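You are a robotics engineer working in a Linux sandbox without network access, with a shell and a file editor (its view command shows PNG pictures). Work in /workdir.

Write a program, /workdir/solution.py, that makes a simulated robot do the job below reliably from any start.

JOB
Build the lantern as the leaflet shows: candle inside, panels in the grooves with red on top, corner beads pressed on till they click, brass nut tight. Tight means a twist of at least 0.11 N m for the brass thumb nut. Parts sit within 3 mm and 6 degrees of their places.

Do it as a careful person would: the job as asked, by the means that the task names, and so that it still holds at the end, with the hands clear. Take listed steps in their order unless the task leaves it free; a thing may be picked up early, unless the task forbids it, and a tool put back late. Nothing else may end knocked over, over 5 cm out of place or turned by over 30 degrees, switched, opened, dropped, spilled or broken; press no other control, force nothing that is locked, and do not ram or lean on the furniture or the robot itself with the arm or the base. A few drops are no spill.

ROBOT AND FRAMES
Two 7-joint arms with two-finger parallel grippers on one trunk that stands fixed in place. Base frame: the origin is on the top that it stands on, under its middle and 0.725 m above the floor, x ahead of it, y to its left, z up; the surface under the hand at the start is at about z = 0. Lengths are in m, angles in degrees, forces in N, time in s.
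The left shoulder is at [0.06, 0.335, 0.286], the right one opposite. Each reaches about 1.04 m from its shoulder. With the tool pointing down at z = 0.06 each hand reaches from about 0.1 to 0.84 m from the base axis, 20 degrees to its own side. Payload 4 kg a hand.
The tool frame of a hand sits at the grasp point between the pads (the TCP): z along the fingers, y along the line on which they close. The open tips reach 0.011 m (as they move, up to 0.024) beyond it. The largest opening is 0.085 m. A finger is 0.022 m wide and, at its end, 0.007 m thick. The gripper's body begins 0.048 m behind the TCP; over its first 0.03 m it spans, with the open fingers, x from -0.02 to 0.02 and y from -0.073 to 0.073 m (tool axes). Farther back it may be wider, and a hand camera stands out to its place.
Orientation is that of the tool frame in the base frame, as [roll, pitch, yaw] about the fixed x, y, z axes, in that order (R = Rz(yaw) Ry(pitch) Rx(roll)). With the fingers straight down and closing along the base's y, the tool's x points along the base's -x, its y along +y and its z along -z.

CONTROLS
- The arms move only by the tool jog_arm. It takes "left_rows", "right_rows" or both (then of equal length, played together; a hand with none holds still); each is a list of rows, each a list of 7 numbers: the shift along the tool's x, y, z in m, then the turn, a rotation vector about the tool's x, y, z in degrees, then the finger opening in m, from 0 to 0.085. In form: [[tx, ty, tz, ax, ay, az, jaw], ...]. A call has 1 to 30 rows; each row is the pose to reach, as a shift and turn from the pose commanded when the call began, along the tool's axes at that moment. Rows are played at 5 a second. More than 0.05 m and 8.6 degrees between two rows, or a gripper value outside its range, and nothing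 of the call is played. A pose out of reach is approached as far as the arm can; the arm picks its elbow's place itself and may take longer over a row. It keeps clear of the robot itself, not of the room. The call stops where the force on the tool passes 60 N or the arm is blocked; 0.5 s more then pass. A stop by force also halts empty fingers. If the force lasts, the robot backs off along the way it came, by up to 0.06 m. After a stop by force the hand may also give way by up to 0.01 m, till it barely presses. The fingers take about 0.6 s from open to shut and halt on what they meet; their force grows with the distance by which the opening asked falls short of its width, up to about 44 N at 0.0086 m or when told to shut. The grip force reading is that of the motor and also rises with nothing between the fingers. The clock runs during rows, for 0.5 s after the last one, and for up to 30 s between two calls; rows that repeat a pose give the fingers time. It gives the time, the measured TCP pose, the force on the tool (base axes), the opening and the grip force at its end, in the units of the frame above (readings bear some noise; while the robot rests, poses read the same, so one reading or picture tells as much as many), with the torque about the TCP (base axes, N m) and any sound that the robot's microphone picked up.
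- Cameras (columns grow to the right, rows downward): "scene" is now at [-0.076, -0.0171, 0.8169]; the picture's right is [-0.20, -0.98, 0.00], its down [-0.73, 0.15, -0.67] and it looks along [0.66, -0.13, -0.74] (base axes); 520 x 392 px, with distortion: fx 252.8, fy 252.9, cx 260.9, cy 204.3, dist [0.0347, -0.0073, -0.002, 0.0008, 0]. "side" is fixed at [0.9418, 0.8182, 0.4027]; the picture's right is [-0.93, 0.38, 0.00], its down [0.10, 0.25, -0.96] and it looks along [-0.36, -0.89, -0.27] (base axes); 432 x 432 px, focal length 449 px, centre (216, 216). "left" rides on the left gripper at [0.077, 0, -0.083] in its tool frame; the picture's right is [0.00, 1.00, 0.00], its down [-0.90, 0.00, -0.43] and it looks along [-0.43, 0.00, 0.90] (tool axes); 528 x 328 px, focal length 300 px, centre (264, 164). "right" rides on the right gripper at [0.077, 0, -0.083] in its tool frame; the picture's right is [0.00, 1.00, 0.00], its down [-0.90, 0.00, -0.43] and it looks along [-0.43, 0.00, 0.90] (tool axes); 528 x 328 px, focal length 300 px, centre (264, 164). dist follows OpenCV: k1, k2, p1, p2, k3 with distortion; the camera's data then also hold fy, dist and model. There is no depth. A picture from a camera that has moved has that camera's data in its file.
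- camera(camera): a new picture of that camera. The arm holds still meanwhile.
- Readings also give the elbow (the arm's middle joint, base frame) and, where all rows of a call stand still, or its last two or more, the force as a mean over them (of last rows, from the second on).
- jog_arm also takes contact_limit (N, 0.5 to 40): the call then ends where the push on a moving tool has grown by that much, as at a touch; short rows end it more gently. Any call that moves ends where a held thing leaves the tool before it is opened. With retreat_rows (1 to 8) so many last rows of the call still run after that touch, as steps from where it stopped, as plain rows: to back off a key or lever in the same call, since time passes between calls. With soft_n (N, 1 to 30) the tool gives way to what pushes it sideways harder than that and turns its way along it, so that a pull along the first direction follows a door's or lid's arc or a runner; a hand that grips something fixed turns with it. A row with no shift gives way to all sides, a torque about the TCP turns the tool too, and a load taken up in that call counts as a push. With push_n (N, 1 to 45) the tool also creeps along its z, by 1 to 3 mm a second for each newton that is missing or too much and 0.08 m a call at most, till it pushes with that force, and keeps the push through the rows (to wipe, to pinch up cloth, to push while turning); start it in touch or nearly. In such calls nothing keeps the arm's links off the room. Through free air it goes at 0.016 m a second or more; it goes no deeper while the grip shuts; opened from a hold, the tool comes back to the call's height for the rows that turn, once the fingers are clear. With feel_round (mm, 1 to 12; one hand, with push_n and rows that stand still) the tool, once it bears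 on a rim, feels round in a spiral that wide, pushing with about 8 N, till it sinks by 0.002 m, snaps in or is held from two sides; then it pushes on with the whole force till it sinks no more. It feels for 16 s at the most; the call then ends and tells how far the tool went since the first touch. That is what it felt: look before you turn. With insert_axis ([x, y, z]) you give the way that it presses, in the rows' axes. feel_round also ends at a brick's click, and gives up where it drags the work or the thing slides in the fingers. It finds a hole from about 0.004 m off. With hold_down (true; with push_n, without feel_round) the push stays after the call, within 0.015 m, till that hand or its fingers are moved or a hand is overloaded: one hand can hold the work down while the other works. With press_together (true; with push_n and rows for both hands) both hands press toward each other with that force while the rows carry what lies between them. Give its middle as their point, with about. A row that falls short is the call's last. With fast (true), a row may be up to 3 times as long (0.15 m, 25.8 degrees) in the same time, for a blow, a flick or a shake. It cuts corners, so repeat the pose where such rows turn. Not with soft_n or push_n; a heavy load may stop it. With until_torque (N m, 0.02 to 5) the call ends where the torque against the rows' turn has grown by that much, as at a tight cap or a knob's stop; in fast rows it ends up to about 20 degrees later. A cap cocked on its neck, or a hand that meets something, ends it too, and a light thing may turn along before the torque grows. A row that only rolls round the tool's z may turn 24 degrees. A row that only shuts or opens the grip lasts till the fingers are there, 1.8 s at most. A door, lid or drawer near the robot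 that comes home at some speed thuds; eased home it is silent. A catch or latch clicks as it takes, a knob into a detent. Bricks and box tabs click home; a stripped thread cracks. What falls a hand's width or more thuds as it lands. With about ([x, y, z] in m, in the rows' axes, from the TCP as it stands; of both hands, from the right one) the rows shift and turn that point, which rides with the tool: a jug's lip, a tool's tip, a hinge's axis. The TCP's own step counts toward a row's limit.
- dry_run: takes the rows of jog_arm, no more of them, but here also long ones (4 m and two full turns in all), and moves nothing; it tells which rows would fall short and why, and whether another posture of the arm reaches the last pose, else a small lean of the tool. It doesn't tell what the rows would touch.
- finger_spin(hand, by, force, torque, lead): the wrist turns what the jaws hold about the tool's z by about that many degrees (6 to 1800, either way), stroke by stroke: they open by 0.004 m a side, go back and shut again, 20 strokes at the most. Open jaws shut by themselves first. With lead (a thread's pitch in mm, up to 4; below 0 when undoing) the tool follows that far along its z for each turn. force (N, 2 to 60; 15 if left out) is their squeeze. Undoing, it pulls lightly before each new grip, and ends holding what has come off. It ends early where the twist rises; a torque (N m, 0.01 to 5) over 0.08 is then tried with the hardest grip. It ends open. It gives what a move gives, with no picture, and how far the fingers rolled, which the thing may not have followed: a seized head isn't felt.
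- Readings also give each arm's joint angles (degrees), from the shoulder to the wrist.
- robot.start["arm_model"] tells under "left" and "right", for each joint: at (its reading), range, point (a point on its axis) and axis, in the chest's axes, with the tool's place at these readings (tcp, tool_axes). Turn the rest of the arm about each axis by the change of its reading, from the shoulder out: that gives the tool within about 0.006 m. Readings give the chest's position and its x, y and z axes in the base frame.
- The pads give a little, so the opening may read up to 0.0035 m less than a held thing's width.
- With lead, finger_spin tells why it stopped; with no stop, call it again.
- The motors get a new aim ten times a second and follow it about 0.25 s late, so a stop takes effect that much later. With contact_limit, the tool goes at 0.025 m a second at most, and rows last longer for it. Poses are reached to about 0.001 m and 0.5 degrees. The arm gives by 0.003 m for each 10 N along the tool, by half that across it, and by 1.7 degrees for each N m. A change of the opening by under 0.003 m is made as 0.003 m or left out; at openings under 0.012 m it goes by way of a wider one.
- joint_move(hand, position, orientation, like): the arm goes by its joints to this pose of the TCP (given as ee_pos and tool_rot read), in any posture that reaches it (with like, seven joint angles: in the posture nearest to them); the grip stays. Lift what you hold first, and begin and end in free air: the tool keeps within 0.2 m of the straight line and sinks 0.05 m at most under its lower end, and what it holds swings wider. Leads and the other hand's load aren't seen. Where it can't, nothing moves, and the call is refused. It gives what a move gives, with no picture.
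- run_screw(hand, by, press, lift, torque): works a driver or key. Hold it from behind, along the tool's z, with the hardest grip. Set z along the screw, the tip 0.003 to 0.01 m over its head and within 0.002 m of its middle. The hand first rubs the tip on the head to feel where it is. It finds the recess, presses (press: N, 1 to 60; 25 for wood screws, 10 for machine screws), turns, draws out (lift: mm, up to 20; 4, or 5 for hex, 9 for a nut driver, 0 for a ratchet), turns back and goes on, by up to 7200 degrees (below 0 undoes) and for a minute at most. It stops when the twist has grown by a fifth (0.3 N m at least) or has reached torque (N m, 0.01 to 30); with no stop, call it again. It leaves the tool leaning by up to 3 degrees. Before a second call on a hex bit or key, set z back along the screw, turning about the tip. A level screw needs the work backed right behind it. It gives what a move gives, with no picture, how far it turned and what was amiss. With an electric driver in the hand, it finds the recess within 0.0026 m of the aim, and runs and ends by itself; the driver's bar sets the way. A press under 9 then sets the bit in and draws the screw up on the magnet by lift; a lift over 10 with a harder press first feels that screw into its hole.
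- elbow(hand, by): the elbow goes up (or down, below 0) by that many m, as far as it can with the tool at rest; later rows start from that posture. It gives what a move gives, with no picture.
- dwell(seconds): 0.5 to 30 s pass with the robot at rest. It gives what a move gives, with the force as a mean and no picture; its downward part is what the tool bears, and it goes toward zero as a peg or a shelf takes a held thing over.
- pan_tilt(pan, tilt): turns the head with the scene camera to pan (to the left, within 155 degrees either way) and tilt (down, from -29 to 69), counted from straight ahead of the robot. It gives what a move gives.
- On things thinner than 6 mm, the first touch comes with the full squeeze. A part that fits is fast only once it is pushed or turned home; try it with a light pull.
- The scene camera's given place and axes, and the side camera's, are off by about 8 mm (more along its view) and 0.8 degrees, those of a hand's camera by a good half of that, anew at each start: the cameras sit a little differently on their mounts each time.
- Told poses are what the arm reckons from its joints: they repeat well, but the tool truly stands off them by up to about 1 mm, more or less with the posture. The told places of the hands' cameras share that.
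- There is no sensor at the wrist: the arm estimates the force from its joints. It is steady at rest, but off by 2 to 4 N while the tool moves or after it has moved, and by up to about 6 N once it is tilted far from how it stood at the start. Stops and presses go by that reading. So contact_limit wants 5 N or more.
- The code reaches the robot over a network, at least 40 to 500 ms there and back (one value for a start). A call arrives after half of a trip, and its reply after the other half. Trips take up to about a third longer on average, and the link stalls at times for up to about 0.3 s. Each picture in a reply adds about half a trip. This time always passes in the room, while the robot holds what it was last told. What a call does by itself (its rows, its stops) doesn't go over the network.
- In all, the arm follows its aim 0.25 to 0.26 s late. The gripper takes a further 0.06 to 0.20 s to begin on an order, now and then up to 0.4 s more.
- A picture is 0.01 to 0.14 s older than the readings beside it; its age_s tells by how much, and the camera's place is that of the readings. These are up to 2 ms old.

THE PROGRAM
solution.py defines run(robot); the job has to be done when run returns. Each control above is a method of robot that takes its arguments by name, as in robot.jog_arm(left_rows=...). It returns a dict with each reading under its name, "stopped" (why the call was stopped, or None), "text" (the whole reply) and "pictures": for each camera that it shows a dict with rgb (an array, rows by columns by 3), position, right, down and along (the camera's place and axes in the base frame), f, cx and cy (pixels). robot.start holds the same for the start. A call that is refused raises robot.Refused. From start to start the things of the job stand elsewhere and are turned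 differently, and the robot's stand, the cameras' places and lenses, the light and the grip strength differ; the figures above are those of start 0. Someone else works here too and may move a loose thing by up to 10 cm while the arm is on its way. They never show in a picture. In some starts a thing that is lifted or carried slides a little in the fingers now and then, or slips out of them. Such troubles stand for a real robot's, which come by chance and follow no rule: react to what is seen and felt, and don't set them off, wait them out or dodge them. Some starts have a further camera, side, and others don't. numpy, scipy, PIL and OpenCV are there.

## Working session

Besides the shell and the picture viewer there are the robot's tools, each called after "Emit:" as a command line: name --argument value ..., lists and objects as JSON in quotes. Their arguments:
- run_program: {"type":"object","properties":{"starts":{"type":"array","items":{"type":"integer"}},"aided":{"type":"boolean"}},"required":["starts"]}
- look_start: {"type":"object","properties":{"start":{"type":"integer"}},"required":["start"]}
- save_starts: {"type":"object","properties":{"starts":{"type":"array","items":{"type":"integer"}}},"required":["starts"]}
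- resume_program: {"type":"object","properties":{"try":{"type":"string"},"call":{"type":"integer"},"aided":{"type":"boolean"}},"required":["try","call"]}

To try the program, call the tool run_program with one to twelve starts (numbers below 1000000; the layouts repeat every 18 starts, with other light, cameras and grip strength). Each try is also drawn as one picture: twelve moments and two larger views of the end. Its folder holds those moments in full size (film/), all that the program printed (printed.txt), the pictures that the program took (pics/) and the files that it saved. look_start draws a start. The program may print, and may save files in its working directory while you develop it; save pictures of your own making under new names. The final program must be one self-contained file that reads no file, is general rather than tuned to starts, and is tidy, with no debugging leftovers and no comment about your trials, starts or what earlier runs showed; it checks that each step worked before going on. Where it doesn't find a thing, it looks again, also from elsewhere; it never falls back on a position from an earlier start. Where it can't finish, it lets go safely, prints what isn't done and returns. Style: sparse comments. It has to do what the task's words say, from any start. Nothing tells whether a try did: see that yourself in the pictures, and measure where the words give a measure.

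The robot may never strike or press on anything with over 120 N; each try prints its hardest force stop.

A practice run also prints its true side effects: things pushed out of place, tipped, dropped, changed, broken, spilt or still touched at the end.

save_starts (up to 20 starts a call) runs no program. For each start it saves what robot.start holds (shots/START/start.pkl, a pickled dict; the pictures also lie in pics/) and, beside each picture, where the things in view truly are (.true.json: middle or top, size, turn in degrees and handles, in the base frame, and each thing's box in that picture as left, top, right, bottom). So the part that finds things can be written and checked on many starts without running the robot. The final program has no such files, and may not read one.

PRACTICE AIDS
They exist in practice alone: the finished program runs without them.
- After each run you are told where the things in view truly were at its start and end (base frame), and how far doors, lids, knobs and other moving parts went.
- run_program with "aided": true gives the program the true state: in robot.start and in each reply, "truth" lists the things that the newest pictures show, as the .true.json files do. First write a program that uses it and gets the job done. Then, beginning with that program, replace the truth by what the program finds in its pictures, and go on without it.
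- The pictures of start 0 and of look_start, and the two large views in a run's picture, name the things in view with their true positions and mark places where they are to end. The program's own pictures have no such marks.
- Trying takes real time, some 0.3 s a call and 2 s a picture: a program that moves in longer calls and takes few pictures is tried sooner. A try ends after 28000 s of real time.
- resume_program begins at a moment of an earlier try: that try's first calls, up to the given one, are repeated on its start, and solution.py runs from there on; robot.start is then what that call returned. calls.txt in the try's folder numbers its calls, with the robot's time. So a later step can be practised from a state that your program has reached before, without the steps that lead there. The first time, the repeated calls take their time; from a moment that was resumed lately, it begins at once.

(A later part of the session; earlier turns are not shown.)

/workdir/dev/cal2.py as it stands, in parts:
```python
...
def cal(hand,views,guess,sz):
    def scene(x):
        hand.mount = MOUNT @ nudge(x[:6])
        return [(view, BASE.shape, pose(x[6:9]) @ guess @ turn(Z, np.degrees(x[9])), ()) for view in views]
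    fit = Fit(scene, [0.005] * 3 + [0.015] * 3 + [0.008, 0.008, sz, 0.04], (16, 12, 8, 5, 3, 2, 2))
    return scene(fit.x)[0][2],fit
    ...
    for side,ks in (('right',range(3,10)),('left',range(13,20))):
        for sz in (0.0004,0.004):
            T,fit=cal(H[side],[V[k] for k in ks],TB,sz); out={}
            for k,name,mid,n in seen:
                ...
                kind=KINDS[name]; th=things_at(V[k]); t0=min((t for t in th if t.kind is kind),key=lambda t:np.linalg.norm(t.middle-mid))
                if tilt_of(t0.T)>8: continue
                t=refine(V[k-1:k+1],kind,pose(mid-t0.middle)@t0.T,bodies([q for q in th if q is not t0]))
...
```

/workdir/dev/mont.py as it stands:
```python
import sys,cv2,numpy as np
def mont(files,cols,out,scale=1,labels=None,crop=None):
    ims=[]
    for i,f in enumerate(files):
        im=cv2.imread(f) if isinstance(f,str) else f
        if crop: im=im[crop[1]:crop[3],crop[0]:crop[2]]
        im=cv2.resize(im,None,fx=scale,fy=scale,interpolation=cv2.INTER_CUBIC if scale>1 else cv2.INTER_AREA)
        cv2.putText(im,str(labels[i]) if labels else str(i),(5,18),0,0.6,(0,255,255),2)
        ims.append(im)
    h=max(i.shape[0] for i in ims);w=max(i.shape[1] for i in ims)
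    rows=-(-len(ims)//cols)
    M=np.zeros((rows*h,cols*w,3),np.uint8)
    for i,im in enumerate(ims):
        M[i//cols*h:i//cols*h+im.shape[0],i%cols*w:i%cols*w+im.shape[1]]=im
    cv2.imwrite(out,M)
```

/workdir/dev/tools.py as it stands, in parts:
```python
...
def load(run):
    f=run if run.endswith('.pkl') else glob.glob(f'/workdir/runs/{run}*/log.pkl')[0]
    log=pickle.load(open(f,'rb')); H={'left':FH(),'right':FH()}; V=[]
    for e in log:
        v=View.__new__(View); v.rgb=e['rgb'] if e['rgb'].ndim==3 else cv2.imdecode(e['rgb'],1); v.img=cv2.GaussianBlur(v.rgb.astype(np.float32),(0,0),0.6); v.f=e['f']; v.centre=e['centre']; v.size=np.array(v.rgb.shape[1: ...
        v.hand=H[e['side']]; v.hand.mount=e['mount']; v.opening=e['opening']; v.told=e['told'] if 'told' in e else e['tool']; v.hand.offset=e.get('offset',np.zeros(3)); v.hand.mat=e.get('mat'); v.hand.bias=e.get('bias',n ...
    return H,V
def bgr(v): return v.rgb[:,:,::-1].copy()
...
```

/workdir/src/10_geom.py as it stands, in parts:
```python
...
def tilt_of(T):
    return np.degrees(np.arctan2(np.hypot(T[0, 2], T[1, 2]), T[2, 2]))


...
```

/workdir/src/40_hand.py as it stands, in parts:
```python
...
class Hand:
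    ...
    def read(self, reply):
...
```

```bash
cd /workdir; grep -A32 -E "^#312 " runs/021_start58/trace.txt | cut -c1-200; ls runs/021_start48/pics | tail -3; tail -3 runs/021_start48/trace.txt | cut -c1-200; cat runs/021_start48/printed.txt runs/021_start60/printed.txt runs/021_start61/printed.txt; ls runs/021_start60/pics runs/021_start61/pics | wc -l; df -h /workdir | tail -1; du -sh runs
```

```text
#312 v73 move panel left True True 0.0
  .313 3 t637.6 l at [495.3,380.9,113.3] [-178.1,0.0,-0.1] F[2.2,-1.1,-2.3] o2.9 j[-6,45,12] sw-6 ez0.65  
  .314 14 t641.2 l at [550.8,65.7,251.8] [-179.5,0.1,-0.2] F[0.6,-0.3,-0.4] o2.9 j[-4,79,-25] sw-4 ez0.62  
  .315 1 t642.1 l at [550.9,60.0,251.1] [-179.4,0.2,-0.2] F[0.5,-0.1,-1.0] o2.9 j[-4,79,-26] sw-4 ez0.62  
  .316 30 t648.9 l at [551.3,60.1,211.1] [-179.5,0.0,-0.2] F[0.9,-0.4,0.3] o2.9 j[-4,73,-25] sw-4 ez0.61 ['stopped in row 30 (left hand): touch'] {'contact_limit': 6.5}
#316 v73 perch -0.004
  .317 2 t649.9 l at [545.8,67.5,217.6] [180.0,-3.8,-0.6] F[0.9,-0.7,-1.7] o2.9 j[-3,67,-26] sw-4 ez0.63  
  .318 1 t650.8 l at [546.0,67.3,218.1] [179.9,-3.8,-0.6] F[1.1,-0.7,-1.3] o2.9 j[-3,67,-26] sw-4 ez0.63  
  .319 1 t651.8 l at [546.0,67.3,218.0] [179.9,-3.8,-0.6] F[1.0,-0.8,-1.2] o2.9 j[-3,67,-26] sw-4 ez0.63  
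  .320 1 t652.6 l at [547.2,67.7,218.3] [179.9,-3.8,-0.6] F[1.1,-0.6,-1.1] o2.9 j[-3,67,-26] sw-4 ez0.63  
  .321 26 t658.5 l at [550.9,67.2,201.8] [-180.0,0.1,-0.7] F[1.7,0.7,-1.6] o2.9 j[-5,71,-24] sw-4 ez0.62  {'contact_limit': 6.5}
  .322 24 t663.9 l at [550.4,66.5,106.9] [-180.0,0.1,-0.7] F[-0.9,-0.8,-0.8] o2.9 j[-5,57,-24] sw-3 ez0.59  {'contact_limit': 8}
  .323 8 t666.1 l at [550.2,66.7,101.3] [-180.0,0.0,-0.7] F[-1.0,0.2,1.6] o2.9 j[-5,56,-24] sw-3 ez0.58  {'contact_limit': 6.5}
#323 v73 left panel 0.2
  .324 2 t667.4 l at [550.4,66.4,100.0] [-180.0,0.5,-0.7] F[0.4,-0.4,-1.4] o16.7 j[-6,57,-23] sw-3 ez0.58  
  .325 5 t669.0 l at [551.1,67.2,169.7] [179.9,0.3,-0.7] F[1.2,-1.2,-1.8] o16.7 j[-5,66,-24] sw-4 ez0.61  
  .326 6 t670.9 l at [551.1,66.5,187.9] [179.9,0.2,44.3] F[0.7,-0.7,-2.0] o85.1 j[-12,69,-64] sw-11 ez0.61  
  .328 9 t673.5 l at [550.7,66.6,188.1] [179.8,0.0,-29.6] F[1.6,-0.6,-0.8] o85.1 j[0,68,1] sw2 ez0.61  
  .329 2 t674.5 l at [550.8,67.0,187.6] [179.8,0.1,-45.7] F[0.9,-0.8,-0.2] o85.1 j[3,69,15] sw4 ez0.61  
#330 v75 seen panel 0.77 [550.5  63.1  79.5] 3.66 [0.83, 0.77]
  .331 6 t676.6 l at [550.6,64.2,169.2] [176.2,0.2,-0.8] F[0.9,-0.4,-0.5] o17.7 j[-7,64,-22] sw-2 ez0.61  
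#332 v76 seen panel 0.75 [550.6  63.8  79.4] 2.964 [0.89, 0.74, 0.67]
  .333 17 t680.9 l at [550.0,65.3,103.5] [176.8,0.4,-0.8] F[1.8,-0.5,0.0] o17.7 j[-8,55,-20] sw-3 ez0.59  {'contact_limit': 7}
  .334 1 t681.8 l at [550.7,64.5,101.1] [176.8,0.3,-0.8] F[1.5,-0.5,-0.4] o17.7 j[-8,55,-20] sw-3 ez0.59  
  .335 1 t683.0 l at [550.9,67.8,100.6] [177.5,0.4,-0.5] F[1.0,2.5,-0.2] o3.2 j[-8,55,-21] sw-3 ez0.59  
#335 v76 move panel left True True 0.0
  .336 3 t684.2 l at [551.1,66.6,128.2] [177.4,0.5,-0.8] F[1.0,1.9,-3.1] o2.9 j[-8,59,-21] sw-3 ez0.60  
  .337 6 t686.3 l at [551.3,67.5,252.5] [179.6,0.5,-0.4] F[-0.1,-0.2,-0.9] o2.9 j[-5,79,-24] sw-4 ez0.62  
  .338 1 t687.2 l at [551.2,61.1,252.7] [179.6,0.6,-0.4] F[0.1,0.4,-0.8] o2.9 j[-5,80,-25] sw-3 ez0.62  
  .339 30 t693.8 l at [551.0,60.7,207.7] [179.6,0.6,-0.4] F[0.9,-1.5,-0.8] o2.9 j[-5,72,-25] sw-3 ez0.61  {'contact_limit': 6.5}
  .340 3 t695.0 l at [550.8,60.9,203.2] [179.6,0.6,-0.4] F[0.6,-1.4,-0.1] o2.9 j[-5,72,-25] sw-3 ez0.61  {'contact_limit': 6.5}
#340 v76 perch -7.506
  .341 2 t696.1 l at [550.5,61.1,220.7] [179.7,0.6,-0.4] F[0.7,-1.0,-1.8] o2.9 j[-5,74,-25] sw-3 ez0.62  
158_left.png
163_left.json
163_left.png
  .134 elbow t227.5 l at [637.1,230.5,177.3] [-179.7,-0.1,-117.8] F[-0.1,-0.4,0.4] o85.1 j[16,72,98] sw17 ez0.58 ['left hand out of reach,approached as far as the arm can: row 1'] {'hand': 'left', 'by
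  .135 2 t228.5 l at [639.2,230.2,176.7] [-179.8,0.4,-134.5] F[0.4,-1.3,-0.5] o85.1 j[19,72,112] sw20 ez0.58  
#136 v39 seen post 0.76 [634.9 224.8  79.2] 0.208 [0.75, 0.81]
393
/dev/vda        252G  3.0G   79G   4% /
1.6G	runs
```

```bash
cd /workdir/dev; cat > vw.py <<'E'
from tools import *
H,V=load(sys.argv[1]); ks=list(map(int,sys.argv[2:]))
mont([bgr(V[k]) for k in ks],3,'/workdir/v/a.png',1,ks)
E
python3 vw.py 021_start58 69 70 74 75 76 77; ls ../runs/021_start60/pics | tail -2; ls ../runs/021_start61/pics | tail -2; ls -la --time-style=full-iso ../runs/021_start60 ../runs/021_start48 ../runs/021_start54| cut -c30-
```

```text
491_right.json
491_right.png
480_right.json
480_right.png


96 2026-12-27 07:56:42.509791153 +0000 .
96 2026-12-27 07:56:42.221791142 +0000 ..
88 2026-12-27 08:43:56.905894748 +0000 .link
96 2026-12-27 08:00:54.562269660 +0000 pics
 0 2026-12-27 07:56:42.065791136 +0000 printed.txt
48 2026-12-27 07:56:41.748580939 +0000 solution.py
59 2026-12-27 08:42:48.081892232 +0000 trace.txt



 4096 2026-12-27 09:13:16.353959054 +0000 .
 4096 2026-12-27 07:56:42.221791142 +0000 ..
12455 1970-01-01 00:00:00.000000000 +0000 calls.txt
 4096 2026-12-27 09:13:16.021959042 +0000 film
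15924 1970-01-01 00:00:00.000000000 +0000 film.png
42273 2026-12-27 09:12:28.265957296 +0000 log.pkl
20480 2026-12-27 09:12:14.049956777 +0000 pics
  180 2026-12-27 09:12:26.397957228 +0000 printed.txt
69348 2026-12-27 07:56:42.227502761 +0000 solution.py
42592 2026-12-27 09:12:26.397957228 +0000 trace.txt



96 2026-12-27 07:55:56.257789462 +0000 .
96 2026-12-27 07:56:42.221791142 +0000 ..
76 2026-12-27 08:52:16.713913015 +0000 .link
88 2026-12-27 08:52:16.680170232 +0000 pics
 0 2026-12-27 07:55:55.933789450 +0000 printed.txt
48 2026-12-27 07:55:55.636371188 +0000 solution.py
23 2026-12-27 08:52:16.025912990 +0000 trace.txt
```

View /workdir/v/a.png

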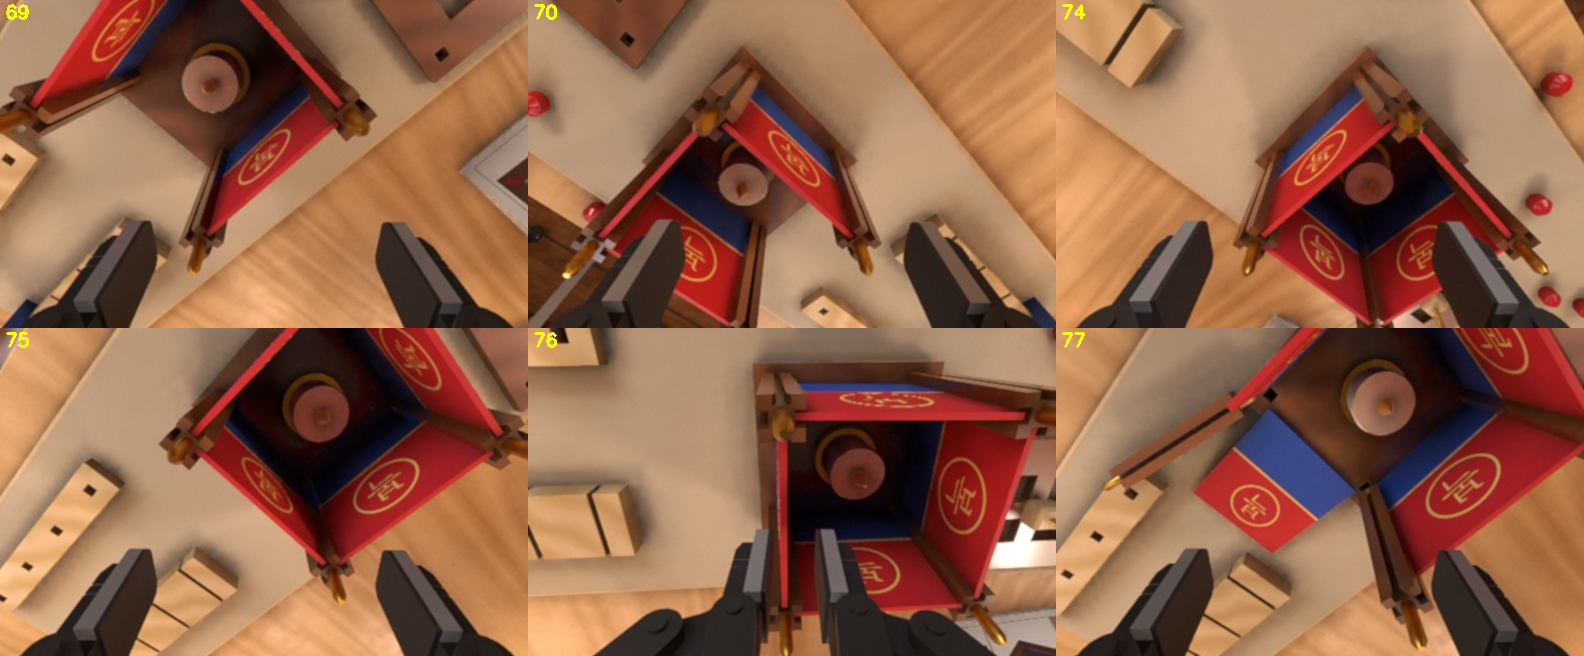

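```bash
cd /workdir; for r in 54 55 56; do echo == $r; grep -B7 -A1 "left the fingers" runs/021_start$r/trace.txt | cut -c1-190; done; echo; grep -A12 "left the fingers" runs/021_start56/trace.txt | grep seen; grep -B5 -A1 "not gripped" runs/021_start55/trace.txt | cut -c1-170; grep -B6 "left the fingers" runs/016_start37/trace.txt | cut -c1-170
```

```text
== 54
#111 v34 seen post 0.73 [634.9 215.   78.7] 0.13 [0.77, 0.79, 0.6]
  .112 18 t228.8 l at [635.0,216.7,121.9] [-179.9,-7.8,-90.5] F[3.2,-2.0,1.2] o31.6 j[2,61,81] sw10 ez0.57  {'contact_limit': 7}
  .113 1 t229.9 l at [634.8,216.7,118.6] [-179.9,-7.8,-90.6] F[-0.5,-3.3,3.5] o31.6 j[2,60,81] sw10 ez0.57  
  .114 1 t231.3 l at [634.8,216.7,118.9] [-179.9,-7.8,-90.6] F[-0.4,-3.3,3.7] o18.0 j[2,60,81] sw10 ez0.57  
#114 v34 move post left True True 0.8
  .115 3 t232.8 l at [635.2,216.7,146.8] [-179.9,-7.8,-90.6] F[2.4,-2.1,-0.2] o18.0 j[1,64,81] sw10 ez0.58  
  .116 14 t235.7 l at [623.3,115.7,315.8] [-179.8,-8.1,-60.6] F[1.9,-1.1,1.8] o0.0 j[-1,84,40] sw6 ez0.62 ['heard: thud','stopped in row 10 (left hand): the held thing left the tool'] 
the post left the fingers; trying again
  .117 2 t237.2 l at [623.0,115.7,315.8] [-179.8,-8.2,-60.7] F[1.5,-1.1,0.9] o12.0 j[-1,84,40] sw6 ez0.62  
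== 55
  .766 4 t1478.8 r at [709.8,-324.3,64.0] [-179.7,-0.1,-25.7] F[0.9,-2.4,-0.8] o40.5 j[-4,66,-24] sw3 ez0.50  
#767 v138 seen nut 0.7 [ 710.7 -324.9   11.6] 3.268 [0.7, 0.73, 0.74]
  .768 7 t1481.9 r at [710.1,-324.2,37.5] [-179.7,-0.1,-25.5] F[-0.1,-2.4,0.0] o40.5 j[-5,63,-23] sw3 ez0.49  {'contact_limit': 7}
  .769 1 t1483.1 r at [710.2,-324.1,34.3] [-179.7,-0.2,-25.5] F[0.0,-1.6,0.5] o40.5 j[-5,63,-23] sw3 ez0.49  
  .770 1 t1484.5 r at [710.8,-324.3,36.4] [-179.6,-0.2,-25.5] F[-0.5,-1.7,2.7] o25.1 j[-5,63,-23] sw3 ez0.49  
#770 v138 move nut right True True 2.5
  .771 3 t1486.1 r at [709.9,-324.2,62.9] [-179.8,-0.1,-25.5] F[0.3,-2.6,-1.7] o23.5 j[-4,66,-23] sw3 ez0.50  
the nut left the fingers; trying again
  .772 2 t1487.6 r at [710.0,-324.1,62.8] [-179.7,-0.2,-25.5] F[0.4,-3.0,-0.3] o35.9 j[-4,66,-23] sw3 ez0.50  
== 56
  .251 1 t534.4 r at [494.5,169.2,85.1] [-178.5,-0.1,0.1] F[-1.4,-2.2,0.5] o17.3 j[5,69,-51] sw-7 ez0.50  
  .252 1 t535.1 r at [494.5,169.3,85.3] [-178.5,-0.1,0.1] F[-1.4,-2.2,0.6] o17.3 j[5,69,-51] sw-7 ez0.50  
  .253 1 t535.9 r at [495.6,168.7,84.1] [-178.5,-0.1,0.1] F[-1.4,-2.2,0.4] o17.3 j[5,69,-51] sw-7 ez0.50  
  .254 1 t537.0 r at [495.6,169.0,84.1] [-178.4,-0.1,0.1] F[-1.3,-1.4,0.4] o2.9 j[4,68,-51] sw-7 ez0.50  
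#254 v63 move panel right True True 0.7
  .255 3 t538.2 r at [495.6,169.0,113.0] [-178.5,-0.1,0.1] F[-1.3,-3.2,-0.6] o2.9 j[4,72,-51] sw-7 ez0.51  
  .256 16 t539.8 r at [494.5,169.2,249.5] [-178.4,-0.1,0.1] F[0.3,-1.3,-0.9] o0.0 j[4,94,-50] sw-8 ez0.53 ['stopped in row 5 (right hand): the held thing left the tool'] 
the panel left the fingers; trying again
  .257 2 t540.9 r at [494.6,169.4,249.6] [-178.4,-0.2,0.1] F[0.4,-1.5,-0.7] o12.0 j[4,94,-50] sw-8 ez0.53  

#263 v65 seen panel 0.93 [492.4 171.4  63.7] 0.443 [0.94, 0.96]
#265 v66 seen panel 0.92 [492.4 171.4  63.7] 0.409 [0.93, 0.96, 0.88]
  .753 7 t1457.0 r at [711.0,-324.0,37.1] [-179.8,-0.1,0.9] F[1.3,-2.3,0.1] o40.5 j[1,63,0] sw-3 ez0.49  {'contact_limit': 7}
  .754 1 t1458.1 r at [711.1,-324.2,33.9] [-179.8,-0.1,0.9] F[0.6,-1.9,0.3] o40.5 j[1,63,0] sw-3 ez0.49  
  .755 1 t1459.3 r at [711.2,-324.2,34.2] [-179.8,-0.2,0.9] F[0.7,-1.9,0.3] o40.5 j[1,63,0] sw-3 ez0.49  
  .756 1 t1460.5 r at [710.0,-324.1,34.2] [-179.8,-0.1,0.9] F[-0.2,-2.8,-0.9] o40.5 j[1,63,0] sw-3 ez0.49  
  .757 1 t1462.2 r at [710.7,-324.2,36.9] [-179.9,-0.2,0.8] F[1.2,-3.9,3.0] o23.5 j[1,63,0] sw-3 ez0.49  
the nut is not gripped right; trying again
  .758 2 t1463.7 r at [709.6,-324.0,34.7] [-179.9,-0.2,0.8] F[1.1,-2.0,-0.2] o35.1 j[1,62,0] sw-3 ez0.49  
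--
  .779 2 t1499.3 r at [709.9,-324.5,63.9] [180.0,-0.1,25.1] F[0.0,-2.7,-1.4] o40.8 j[6,66,22] sw-7 ez0.50  
#780 v141 seen nut 0.72 [ 710.6 -324.7   12. ] 2.977 [0.73, 0.74, 0.77]
  .781 7 t1502.3 r at [709.9,-323.8,37.7] [180.0,-0.1,25.1] F[0.7,-1.6,0.4] o40.8 j[6,63,22] sw-7 ez0.49  {'contact_limit': 7}
  .782 1 t1503.5 r at [710.0,-324.4,35.1] [180.0,-0.1,25.1] F[1.4,-1.2,-0.3] o40.8 j[6,63,22] sw-6 ez0.49  
  .783 1 t1505.0 r at [710.6,-324.3,36.8] [180.0,-0.2,25.1] F[1.3,-2.1,2.6] o23.5 j[6,63,22] sw-6 ez0.49  
the nut is not gripped right; trying again
  .784 2 t1506.6 r at [709.7,-323.9,34.7] [180.0,-0.2,25.1] F[-0.6,-1.5,0.3] o35.1 j[6,63,22] sw-6 ez0.49  
  .538 7 t987.1 r at [708.1,-325.8,36.8] [179.7,0.3,0.2] F[3.2,0.0,3.1] o40.3 j[14,64,-8] sw-14 ez0.48  {'contact_limit': 7}
  .539 1 t988.1 r at [708.5,-325.8,33.8] [179.7,0.3,0.2] F[1.8,0.3,3.3] o40.3 j[14,64,-8] sw-14 ez0.48  
  .540 1 t989.2 r at [709.6,-325.7,34.4] [179.7,0.3,0.2] F[0.5,0.4,1.8] o40.3 j[14,64,-7] sw-14 ez0.48  
  .541 1 t990.4 r at [709.9,-325.8,36.5] [179.7,0.3,0.2] F[0.9,0.0,3.7] o25.2 j[14,65,-7] sw-13 ez0.48  
#541 v138 move nut right True True 2.5
  .542 3 t991.8 r at [709.6,-326.2,62.6] [179.7,0.4,0.2] F[1.8,0.3,1.5] o23.8 j[13,68,-7] sw-13 ez0.49  
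the nut left the fingers; trying again
```

```bash
cd /workdir/dev; python3 - <<'E'
s=open('cal2.py').read()
s=s.replace("for sz in (0.0004,0.004):\n            T,fit=cal(H[side],[V[k] for k in ks],TB,sz); out={}","for sz in (0,1):\n            T,fit=cal(H[side],[V[k] for k in range(ks[0]-3*sz,ks[-1]+1)],TB,0.0004); out={}")
s=s.replace("if tilt_of(t0.T)>8: continue","if tilt_of(t0.T)>8 or len(out.get(name,[]))>1 or name=='panel': continue")
open('cal2.py','w').write(s)
E
(python3 cal2.py 018_start48 018_start49 021_start54 021_start55 > /tmp/c1.txt & python3 cal2.py 021_start56 021_start57 021_start58 > /tmp/c2.txt; wait); cat /tmp/c1.txt /tmp/c2.txt; grep -E "left post|load post" ../runs/021_start55/trace.txt | cut -c1-90 | awk '{$1="";$2="";print}' | tr '\n' ';' | sed 's/ left post//g'
```

```text
018_start48 r 0 [ 0.1 -0.5 -0.3] -0.16 [-0.8 -1.5 -2.2] 0.91 bead:0.1
018_start48 r 1 [ 0.1 -0.5 -0.3] 0.01 [-0.8 -1.7 -2.2] 0.91 bead:0.0
018_start48 l 0 [-0.1 -0.1 -0.4] -0.65 [ 2.8 -6.4 -3. ] 0.81 candle+:1.8 post:1.6 post+:1.5
018_start48 l 1 [-0.1 -0.1 -0.4] -0.08 [ 2.7 -6.3 -3. ] 0.81 candle+:1.8 post:1.7 post+:1.8
018_start49 r 0 [ 0.1  0.1 -0.4] -0.05 [-2.6  0.9  0.1] 0.91 candle:-0.0 candle+:0.2
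018_start49 r 1 [ 0.1  0.1 -0.4] 0.16 [-2.9  0.8  0.1] 0.91 candle:-0.0 candle+:0.2
018_start49 l 0 [-0.4  0.4 -0.3] -0.62 [-1.1  3.  -8.1] 0.85 post:1.7 post+:1.5
018_start49 l 1 [-0.4  0.4 -0.3] -0.11 [-1.5  2.7 -8.1] 0.86 post:1.5 post+:1.2
021_start54 r 0 [ 0.2 -0.8 -0.1] 0.15 [-0.7  1.4 -2.4] 0.9 
021_start54 r 1 [ 0.2 -0.8 -0.1] -0.07 [-1.3  1.2 -2.3] 0.9 
021_start54 l 0 [0.1 0.1 0.2] -0.46 [ 6.   0.7 11.6] 0.88 candle:1.0 candle+:1.2 post:1.0 post+:1.4
021_start54 l 1 [0.2 0.1 0.1] -0.02 [ 5.3  0.6 11.5] 0.88 candle:0.7 candle+:1.2 post:0.8 post+:1.3
021_start55 r 0 [-0.1 -0.3 -0.1] 0.47 [-5.9  0.   7.7] 0.83 bead:-0.5
021_start55 r 1 [-0.  -0.3 -0.1] -0.03 [-5.5  0.2  7.7] 0.84 bead:-0.5
021_start55 l 0 [ 0.7 -1.2 -0.4] 0.5 [ 0.6 -0.6 -0.7] 0.86 bead+:0.0 candle:-0.5 candle+:0.0 post:0.8 post+:0.3
021_start55 l 1 [ 0.7 -1.1 -0.4] -0.1 [ 1.8 -0.2 -0.7] 0.86 bead+:0.2 candle:-0.3 candle+:0.3 post:0.7 post+:0.7
021_start56 r 0 [ 0.4  0.3 -0.7] -0.14 [ 5.  -3.3  0.6] 0.82 bead:0.0
021_start56 r 1 [ 0.4  0.3 -0.6] 0.14 [ 4.7 -4.1  0.8] 0.82 bead:-0.5
021_start56 l 0 [ 0.   0.3 -0.4] 0.7 [-2.4 -1.5 -8.2] 0.85 candle:1.2 candle+:1.8 post:1.8 post+:1.8
021_start56 l 1 [-0.   0.3 -0.3] 0.05 [-0.5 -1.9 -8.2] 0.85 candle:0.6 candle+:1.3 post:1.6 post+:1.7
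021_start57 r 0 [ 1.3 -0.5 -1.5] -0.41 [-3.3  0.1  5.1] 0.85 bead:-1.3 bead+:0.4
021_start57 r 1 [ 1.3 -0.5 -1.5] -0.02 [-3.7 -0.1  5.1] 0.86 bead:-1.4 bead+:0.2
021_start57 l 0 [ 0.3 -0.2  0.1] -0.65 [ 0.5 -2.8 -0. ] 0.91 bead:0.1 bead+:0.9 candle:0.5 candle+:1.1 post:1.1 post+:1.0
021_start57 l 1 [ 0.3 -0.2  0.1] -0.01 [-0.3 -3.  -0. ] 0.91 bead:0.0 bead+:0.8 candle:0.2 candle+:1.0 post:1.0 post+:0.8
021_start58 r 0 [ 0.1  0.1 -0.3] -0.61 [ 1.3  2.4 -7.3] 0.9 bead:-1.2
021_start58 r 1 [ 0.1  0.  -0.3] -0.05 [-0.1  2.6 -7.3] 0.9 bead:-1.0
021_start58 l 0 [ 0.2  0.  -0.4] -0.21 [-1.5  0.8  3.1] 0.87 candle:0.3 candle+:0.5 post:0.3 post+:0.1
021_start58 l 1 [ 0.2  0.  -0.4] -0.09 [-1.   0.9  3.1] 0.88 candle:0.4 candle+:0.6 post:0.4 post+:0.2
  load post 0.0 [-0.2 0. -0. -0. 0.3 1.6 -0.1] [0.49, 0.58, 0.42, 0.39, 0.35,;  [ 1.2 -0.1] 11.891;  [ 1. -0.] 11.891;  load post 0.0 [-0. -0.1 -0. -0. 0.2 -1.4 -0.1] [0.41, 0.52, 0.38, 0.32, 0.32,;  [ 0.5 -0.1] 12.23;  [0.7 0.2] 11.83;  [ 0.5 -0.3] 12.33;  [0.2 0.1] 1.33;  load post 0.0 [-0.5 -0.1 -0.1 -0. 0.4 -0.2 -0.1] [0.51, 0.58, 0.41, 0.38, 0.36,;  [0.3 0.3] 11.592;  [-0.5 -0.6] 11.692;  load post 0.0 [ 0. 0. -0. 0. 0.2 1.4 -0.1] [0.45, 0.53, 0.37, 0.34, 0.33,;  [ 0.1 -0.1] 1.274;  load post 0.0 [ 0.6 0.2 -0.1 0. 0.5 4.8 -0.1] [0.66, 0.72, 0.72, 0.55, 0.55,;  [0. 0.3] 11.334;  [0.2 0.2] 11.434;  load post 0.0 [-0.1 0.2 -0. -0. 0.2 1.2 -0. ] [0.62, 0.67, 0.47, 0.49, 0.42,;  [-0. -1.5] 12.731;  [0.3 0.1] 11.631;  [-0.6 -1.1] 12.531;  [-0.2 0.9] 10.631;  [0.3 0.2] 11.731;  [ 0.4 -0.4] 13.331;  load post 0.0 [ 1.2 0.1 -0.1 0. 0. 0. -0. ] [0.59, 0.67, 0.67, 0.47, 0.48,;  [-0.4 0.5] 11.428;  [-0.3 0.2] 11.628;  [-0.8 -0.1] 12.028;  [ 0.1 -1. ] 12.628;  [ 1.1 -0.3] 11.928;  [0.6 0.6] 11.828;  load post 0.0 [-0. 0. -0. -0. -0.2 -0.8 -0.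 ] [0.63, 0.7, 0.53, 0.54, 0.5, 0;  [-0.1 -0.9] 12.757;  [ 1. -0.9] 12.557;  [0.6 0.1] 12.057;  [-0.4 0.3] 11.657;  [ 1.8 -0.5] 12.657;  [1.9 0.3] 12.857;  load post 0.0 [ 0. -0. -0. 0. -0.4 0. 0. ] [0.64, 0.72, 0.56, 0.55, 0.52,;  [0.6 1.1] 11.822;  [-0.9 -0. ] 11.822;  [0.5 0.4] 11.522;  [-0.4 0.1] 11.722;  [-0.6 0.6] 11.122;  [0.7 0.5] 11.822;  load post 0.0 [-0.1 0.1 -0. -0. -0.4 -1.4 0. ] [0.64, 0.71, 0.54, 0.54, 0.49,;  [-0.8 -1.3] 12.801;  [-1.2 -0.1] 12.201;  [0. 1.2] 0.801;  load post 0.0 [-0.1 -0.1 -0.1 -0. 0.3 3.7 -0.1] [0.63, 0.73, 0.54, 0.53, 0.43,;  [0.4 0.8] 0.895;
```

```bash
cd /workdir && wc -l src/* && cat src/10_geom.py src/20_shape.py src/25_models.py
```

```text
   82 src/10_geom.py
   70 src/20_shape.py
   92 src/25_models.py
  154 src/30_view.py
  164 src/35_find.py
  159 src/40_hand.py
  122 src/50_plan.py
  530 src/60_job.py
 1373 total
"""Builds the festive lantern in the leaflet's order, guided by the two hand cameras."""
import collections
import functools
import itertools

import cv2
import numpy as np
from scipy.spatial import ConvexHull
from scipy.spatial.transform import Rotation

MM = 0.001
X, Y, Z = np.eye(3)


# ---------------------------------------------------------------- poses

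def unit(v):
    return v / np.maximum(np.linalg.norm(v, axis=-1, keepdims=True), 1e-12)


def pose(p=(0, 0, 0), R=np.eye(3)):
    T = np.eye(4)
    T[:3, :3], T[:3, 3] = R, p
    return T


def shift(x=0.0, y=0.0, z=0.0):
    return pose((x, y, z))


def turn(axis, degrees):
    return pose(R=cv2.Rodrigues(np.radians(degrees) * np.asarray(axis, float))[0])


def nudge(x):
    return pose(x[:3], cv2.Rodrigues(np.array(x[3:6], float))[0])


def inv(T):
    return pose(-T[:3, :3].T @ T[:3, 3], T[:3, :3].T)


def apply(T, points):
    return np.asarray(points) @ T[:3, :3].T + T[:3, 3]


def rotvec(T):
    return Rotation.from_matrix(T[:3, :3]).as_rotvec(degrees=True)


def wrap(angle, period=360.0):
    return (angle + period / 2) % period - period / 2


def yaw_of(T):
    return np.degrees(np.arctan2(T[1, 0] - T[0, 1], T[0, 0] + T[1, 1]))


def tilt_of(T):
    return np.degrees(np.arctan2(np.hypot(T[0, 2], T[1, 2]), T[2, 2]))


def flat(p, yaw=0.0):
    return pose(p) @ turn(Z, yaw)


def gap(a, b):
    return np.linalg.norm(a[:3, 3] - b[:3, 3])


def angle_between(a, b):
    return np.linalg.norm(rotvec(inv(a) @ b))


FLIP = turn(Y, 180)


def down(p, yaw=0.0, lean=0.0):
    """Tool pointing down; at yaw 0 the fingers close along y and the camera is on the robot's side."""
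    return flat(p, yaw) @ FLIP @ turn(Y, lean)


# ---------------------------------------------------------------- shapes

def box(x, y, z):
    spans = [s if np.ndim(s) else (-s / 2, s / 2) for s in (x, y, z)]
    return np.array([(a, b, c) for a in spans[0] for b in spans[1] for c in spans[2]]) * MM


def lathe(profile, sides=24):
    a = np.arange(sides) * 2 * np.pi / sides
    return np.vstack([np.c_[r * np.cos(a), r * np.sin(a), np.full(sides, z)] for r, z in profile]) * MM


def square(side, z, x=0.0, y=0.0):
    return np.array([(x + a * side / 2, y + b * side / 2, z) for a, b in ((1, 1), (-1, 1), (-1, -1), (1, -1))]) * MM


class Shape:
    """Convex solids plus outlines drawn on faces (anticlockwise); `blind` solids only hide things."""

    def __init__(self, solids, loops=(), blind=(), crease=50, tone=None):
        self.tone, self.solids = tone, [*solids, *blind]
        self.points = np.vstack(self.solids)
        self.centre = (self.points.min(0) + self.points.max(0)) / 2
        self.size = np.linalg.norm(self.points - self.centre, axis=1).max() + MM
        self.planes = [np.unique(ConvexHull(s).equations.round(7), axis=0) for s in self.solids]
        edges = []
        for solid in solids:
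            hull = ConvexHull(solid)
            for i, others in enumerate(hull.neighbors):
                for k, j in enumerate(others):
                    n1, n2 = hull.equations[[i, j], :3]
                    if j > i and n1 @ n2 < 0.9999:
                        a, b = solid[np.delete(hull.simplices[i], k)]
                        edges.append([*a, *b, *n1, *n2, n1 @ n2 < np.cos(np.radians(crease))])
        for loop in loops:
            n = unit(np.cross(loop[1] - loop[0], loop[2] - loop[1]))
            edges += [[*a, *b, *n, *n, True] for a, b in zip(loop, np.roll(loop, -1, 0))]
        edges = np.array(edges, float).reshape(-1, 13)
        self.a, self.b, self.n1, self.n2 = (edges[:, k:k + 3] for k in (0, 3, 6, 9))
        self.sharp = edges[:, 12] > 0

    def cloud(self):
        """Points that fill the shape, some 6 mm apart."""
        parts = [self.points]
        for solid, planes in zip(self.solids, self.planes):
            axes = (np.linspace(a, b, int((b - a) / (7 * MM)) + 2) for a, b in zip(solid.min(0), solid.max(0)))
            grid = np.stack(np.meshgrid(*axes), -1).reshape(-1, 3)
            parts.append(grid[(grid @ planes[:, :3].T + planes[:, 3]).max(1) < 1e-6])
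        points = np.vstack(parts)
        return points[np.unique((points / (3 * MM)).round(), axis=0, return_index=True)[1]]

    def distance(self, points):
        """A lower bound on the distance to the nearest of the points."""
        return min((planes[:, :3] @ points.T + planes[:, 3:]).max(0).min(initial=1.0) for planes in self.planes)

    def hides(self, eye, points, slack=0.25 * MM):
        hidden = np.zeros(len(points), bool)
        if not (np.linalg.norm(np.cross(self.centre - eye, unit(points - eye)), axis=1) < self.size).any():
            return hidden
        for planes in self.planes:
            start = planes[:, :3] @ eye + planes[:, 3] + slack
            rate = (points - eye) @ planes[:, :3].T
            t = -start / np.where(np.abs(rate) < 1e-12, 1e-12, rate)
            enter = np.where(rate < 0, t, 0).max(1)
            leave = np.where(rate >= 0, t, 1).min(1)
            hidden |= np.maximum(enter, 0) < np.minimum(leave, 1)
        return hidden


CORNERS = [(52, 52), (52, -52), (-52, -52), (-52, 52)]
MAT_TOP, BASE_TOP, MAT_HALF = 9 * MM, 25 * MM, np.array([146, 406]) * MM

# Mean and spread of log green, red/green and blue/green, relative to the mat's colour.
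COLOURS = {"mat": ((-0.12, 0.01, 0.01), (0.2, 0.03, 0.04)), "table": ((-0.1, 0.15, -0.21), (0.16, 0.03, 0.05)),
           "pale": ((-0.35, 0.08, -0.07), (0.25, 0.06, 0.08)), "wood": ((-0.85, 0.3, -0.2), (0.33, 0.08, 0.11)),
           "red": ((-1.3, 1.1, 0.1), (0.5, 0.3, 0.17)), "blue": ((-1.4, -0.1, 0.7), (0.45, 0.3, 0.2)),
           "slate": ((-0.85, -0.11, 0.19), (0.25, 0.05, 0.06)), "brass": ((-0.6, 0.25, -0.8), (0.45, 0.1, 0.27)),
           "wax": ((0.17, -0.03, 0.08), (0.15, 0.035, 0.04))}


class Kind:
    """A part of the kit, with its origin in the middle of the face it stands on; sizes are given in mm.

    grip: its width between the fingers, the height at which they hold it, how far their tips go past that and how
    far it can slide in them; fit: how far it goes into its place, its play there and what may be left of the way
    once it is in; middle: the height of its bulk; sides: how many ways round it fits, 0 if it is round;
    tilts: the ways it may lie."""

    def __init__(self, name, shape, colours=(), grip=(0, 0, 0, 0), fit=(0, 0, 0), middle=0, sides=0, tilts=(0,)):
        self.name, self.shape, self.colours, self.sides, self.tilts = name, shape, colours, sides, tilts
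        self.width, self.hold, self.depth, self.slack = np.array(grip) * MM
        self.stroke, self.play, self.rest = np.array(fit) * MM
        self.middle = middle * MM
        self.radius = np.hypot(*shape.points[:, :2].T).max()


def post_shape():
    ribs = [np.vstack([box((2 * a, 9 * a), (2 * b, 9 * b), (0, 106)),
                       box((3.5 * a, 9 * a), (3.5 * b, 9 * b), (106, 110))]) for a in (1, -1) for b in (1, -1)]
    return Shape([*ribs, lathe([(3, 110), (3, 129), (1.7, 132)], 12), box(7.7, 7.7, (-12, 0))],
                 blind=[box(17, 17, (0, 106)), box(10, 10, (0, 110))])


BASE = Kind("base", Shape(
    [box(136, 136, (-16, 0))],
    [*(square(8.3, 0, *c) for c in CORNERS), lathe([(19.4, 8.4)], 32), lathe([(23.7, 8.4)], 32)],
    [lathe([(23.5, 0), (23.5, 8.2)])]), ["wood"], sides=4)
CANDLE = Kind("candle", Shape(
    [lathe([(18.75, 0), (18.75, 41.5)], 32), lathe([(3, 41.5), (4.5, 48.5), (0.8, 61)], 12)]),
    ["wax"], (37.5, 26, 11, 24), (8.4, 0.7, 3.5), middle=21, tilts=(0, 18, 90))
POST = Kind("post", post_shape(), ["wood", "brass"], (18, 86, 16, 28), (12, 0.35, 6), middle=55, sides=4)
PANEL = Kind("panel", Shape([box(93, 3, (0, 108))]), ["red", "blue"], (3, 68, 16, 30), (110, 0.8, 35), middle=54,
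             sides=2)
FRAME = Kind("top frame", Shape(
    [box(136, 136, (0, 10)), box(22, 22, (10, 30)), lathe([(3, 30), (3, 59.5), (2, 61)], 12)],
    [*(square(8.5, 10, *c) for c in CORNERS), *(square(26, 10, a * 22 / 52, b * 22 / 52) for a, b in CORNERS)]),
    ["wood"], (22, 21, 8, 15), (22, 0.9, 4), middle=10, sides=4)
BEAD = Kind("bead", Shape(
    [lathe([(8, 0), (9.9, 4), (9.9, 15), (4.8, 20)])], [lathe([(3.8, 0)], 12)[::-1]], crease=180, tone=(1, -1, -0.6)),
    ["red"], (20, 10, 7, 12), (12, 0.9, 6), middle=10, tilts=(0, 25, 90, 134, 180))
ROOF = Kind("roof", Shape(
    [np.vstack([square(84.6, 0), square(84.6, 3.5), square(30, 23)]), box(30, 30, (23, 40))], [square(7.6, 40)]),
    ["slate"], (30, 32, 6.5, 13), (15, 0.9, 4), middle=15, sides=4)
NUT = Kind("nut", Shape(
    [lathe([(13.1, 0), (13.1, 15.5)]), lathe([(12, 15.5), (12, 18), (2, 29)])], [lathe([(3.8, 0)], 12)[::-1]],
    crease=180), ["brass"], (26.4, 9, 6, 13), (11, 0.9, 9.6), middle=11, tilts=(0, 23, 90, 131))
RACKS = {POST: Kind("rack", Shape([box(40, 66, (0, 14))])), PANEL: Kind("rack", Shape([box(60, 60, (0, 21))]))}
EAVES = Shape([], blind=[box(136, y, (-110, 0)) for y in ((-68, -66), (66, 68))]
              + [box(x, 136, (-110, 0)) for x in ((-68, -66), (66, 68))])

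UPPER_ARM, FOREARM, WRIST = 0.4208, 0.3143, 0.3095
MOUNT = pose((0.077, 0, -0.083)) @ turn(Z, 90) @ turn(X, -25.47)


def tip(opening):
    """How far the fingertips reach beyond the TCP."""
    return np.sqrt(0.0571 ** 2 - (opening / 2 - 0.0054) ** 2) - 0.0330


def finger_solids(opening):
    y, z = opening / MM / 2, tip(opening) / MM
    side = [box(22.5, (y, y + 7), (z - 38, z)),
            np.vstack([box(16, (y, y + 13), (z - 8, z - 6)), box(18, (y, y + 15), (z - 42, z - 40))]),
            box(28, (y, y + 26), (z - 54, z - 39)),
            np.vstack([box(38, (y, y + 14), (z - 62, z - 46)), box(38, (4, 22), (-70, -50))]),
            np.vstack([box(16, (y + 14, y + 28), (z - 52, z - 42)), box(16, (45, 66 + y / 5), (-75, -60))])]
    return side + [s * (1, -1, 1) for s in side]


@functools.lru_cache(None)
def fingers(opening_mm):
    return Shape([], blind=finger_solids(opening_mm * MM))


@functools.lru_cache(None)
def gripper(opening_mm):
    """The whole hand, with its camera and the wrist."""
    return Shape([], blind=[*finger_solids(opening_mm * MM), box(42, 80, (-100, -38)),
                            lathe([(39, -98), (48, -150), (48, -350)], 12),
                            box((-55, 0), 60, (-124, -80)), box((0, 102), 30, (-125, -74)),
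                            box((0, 85), 96, (-187, -140))])
```

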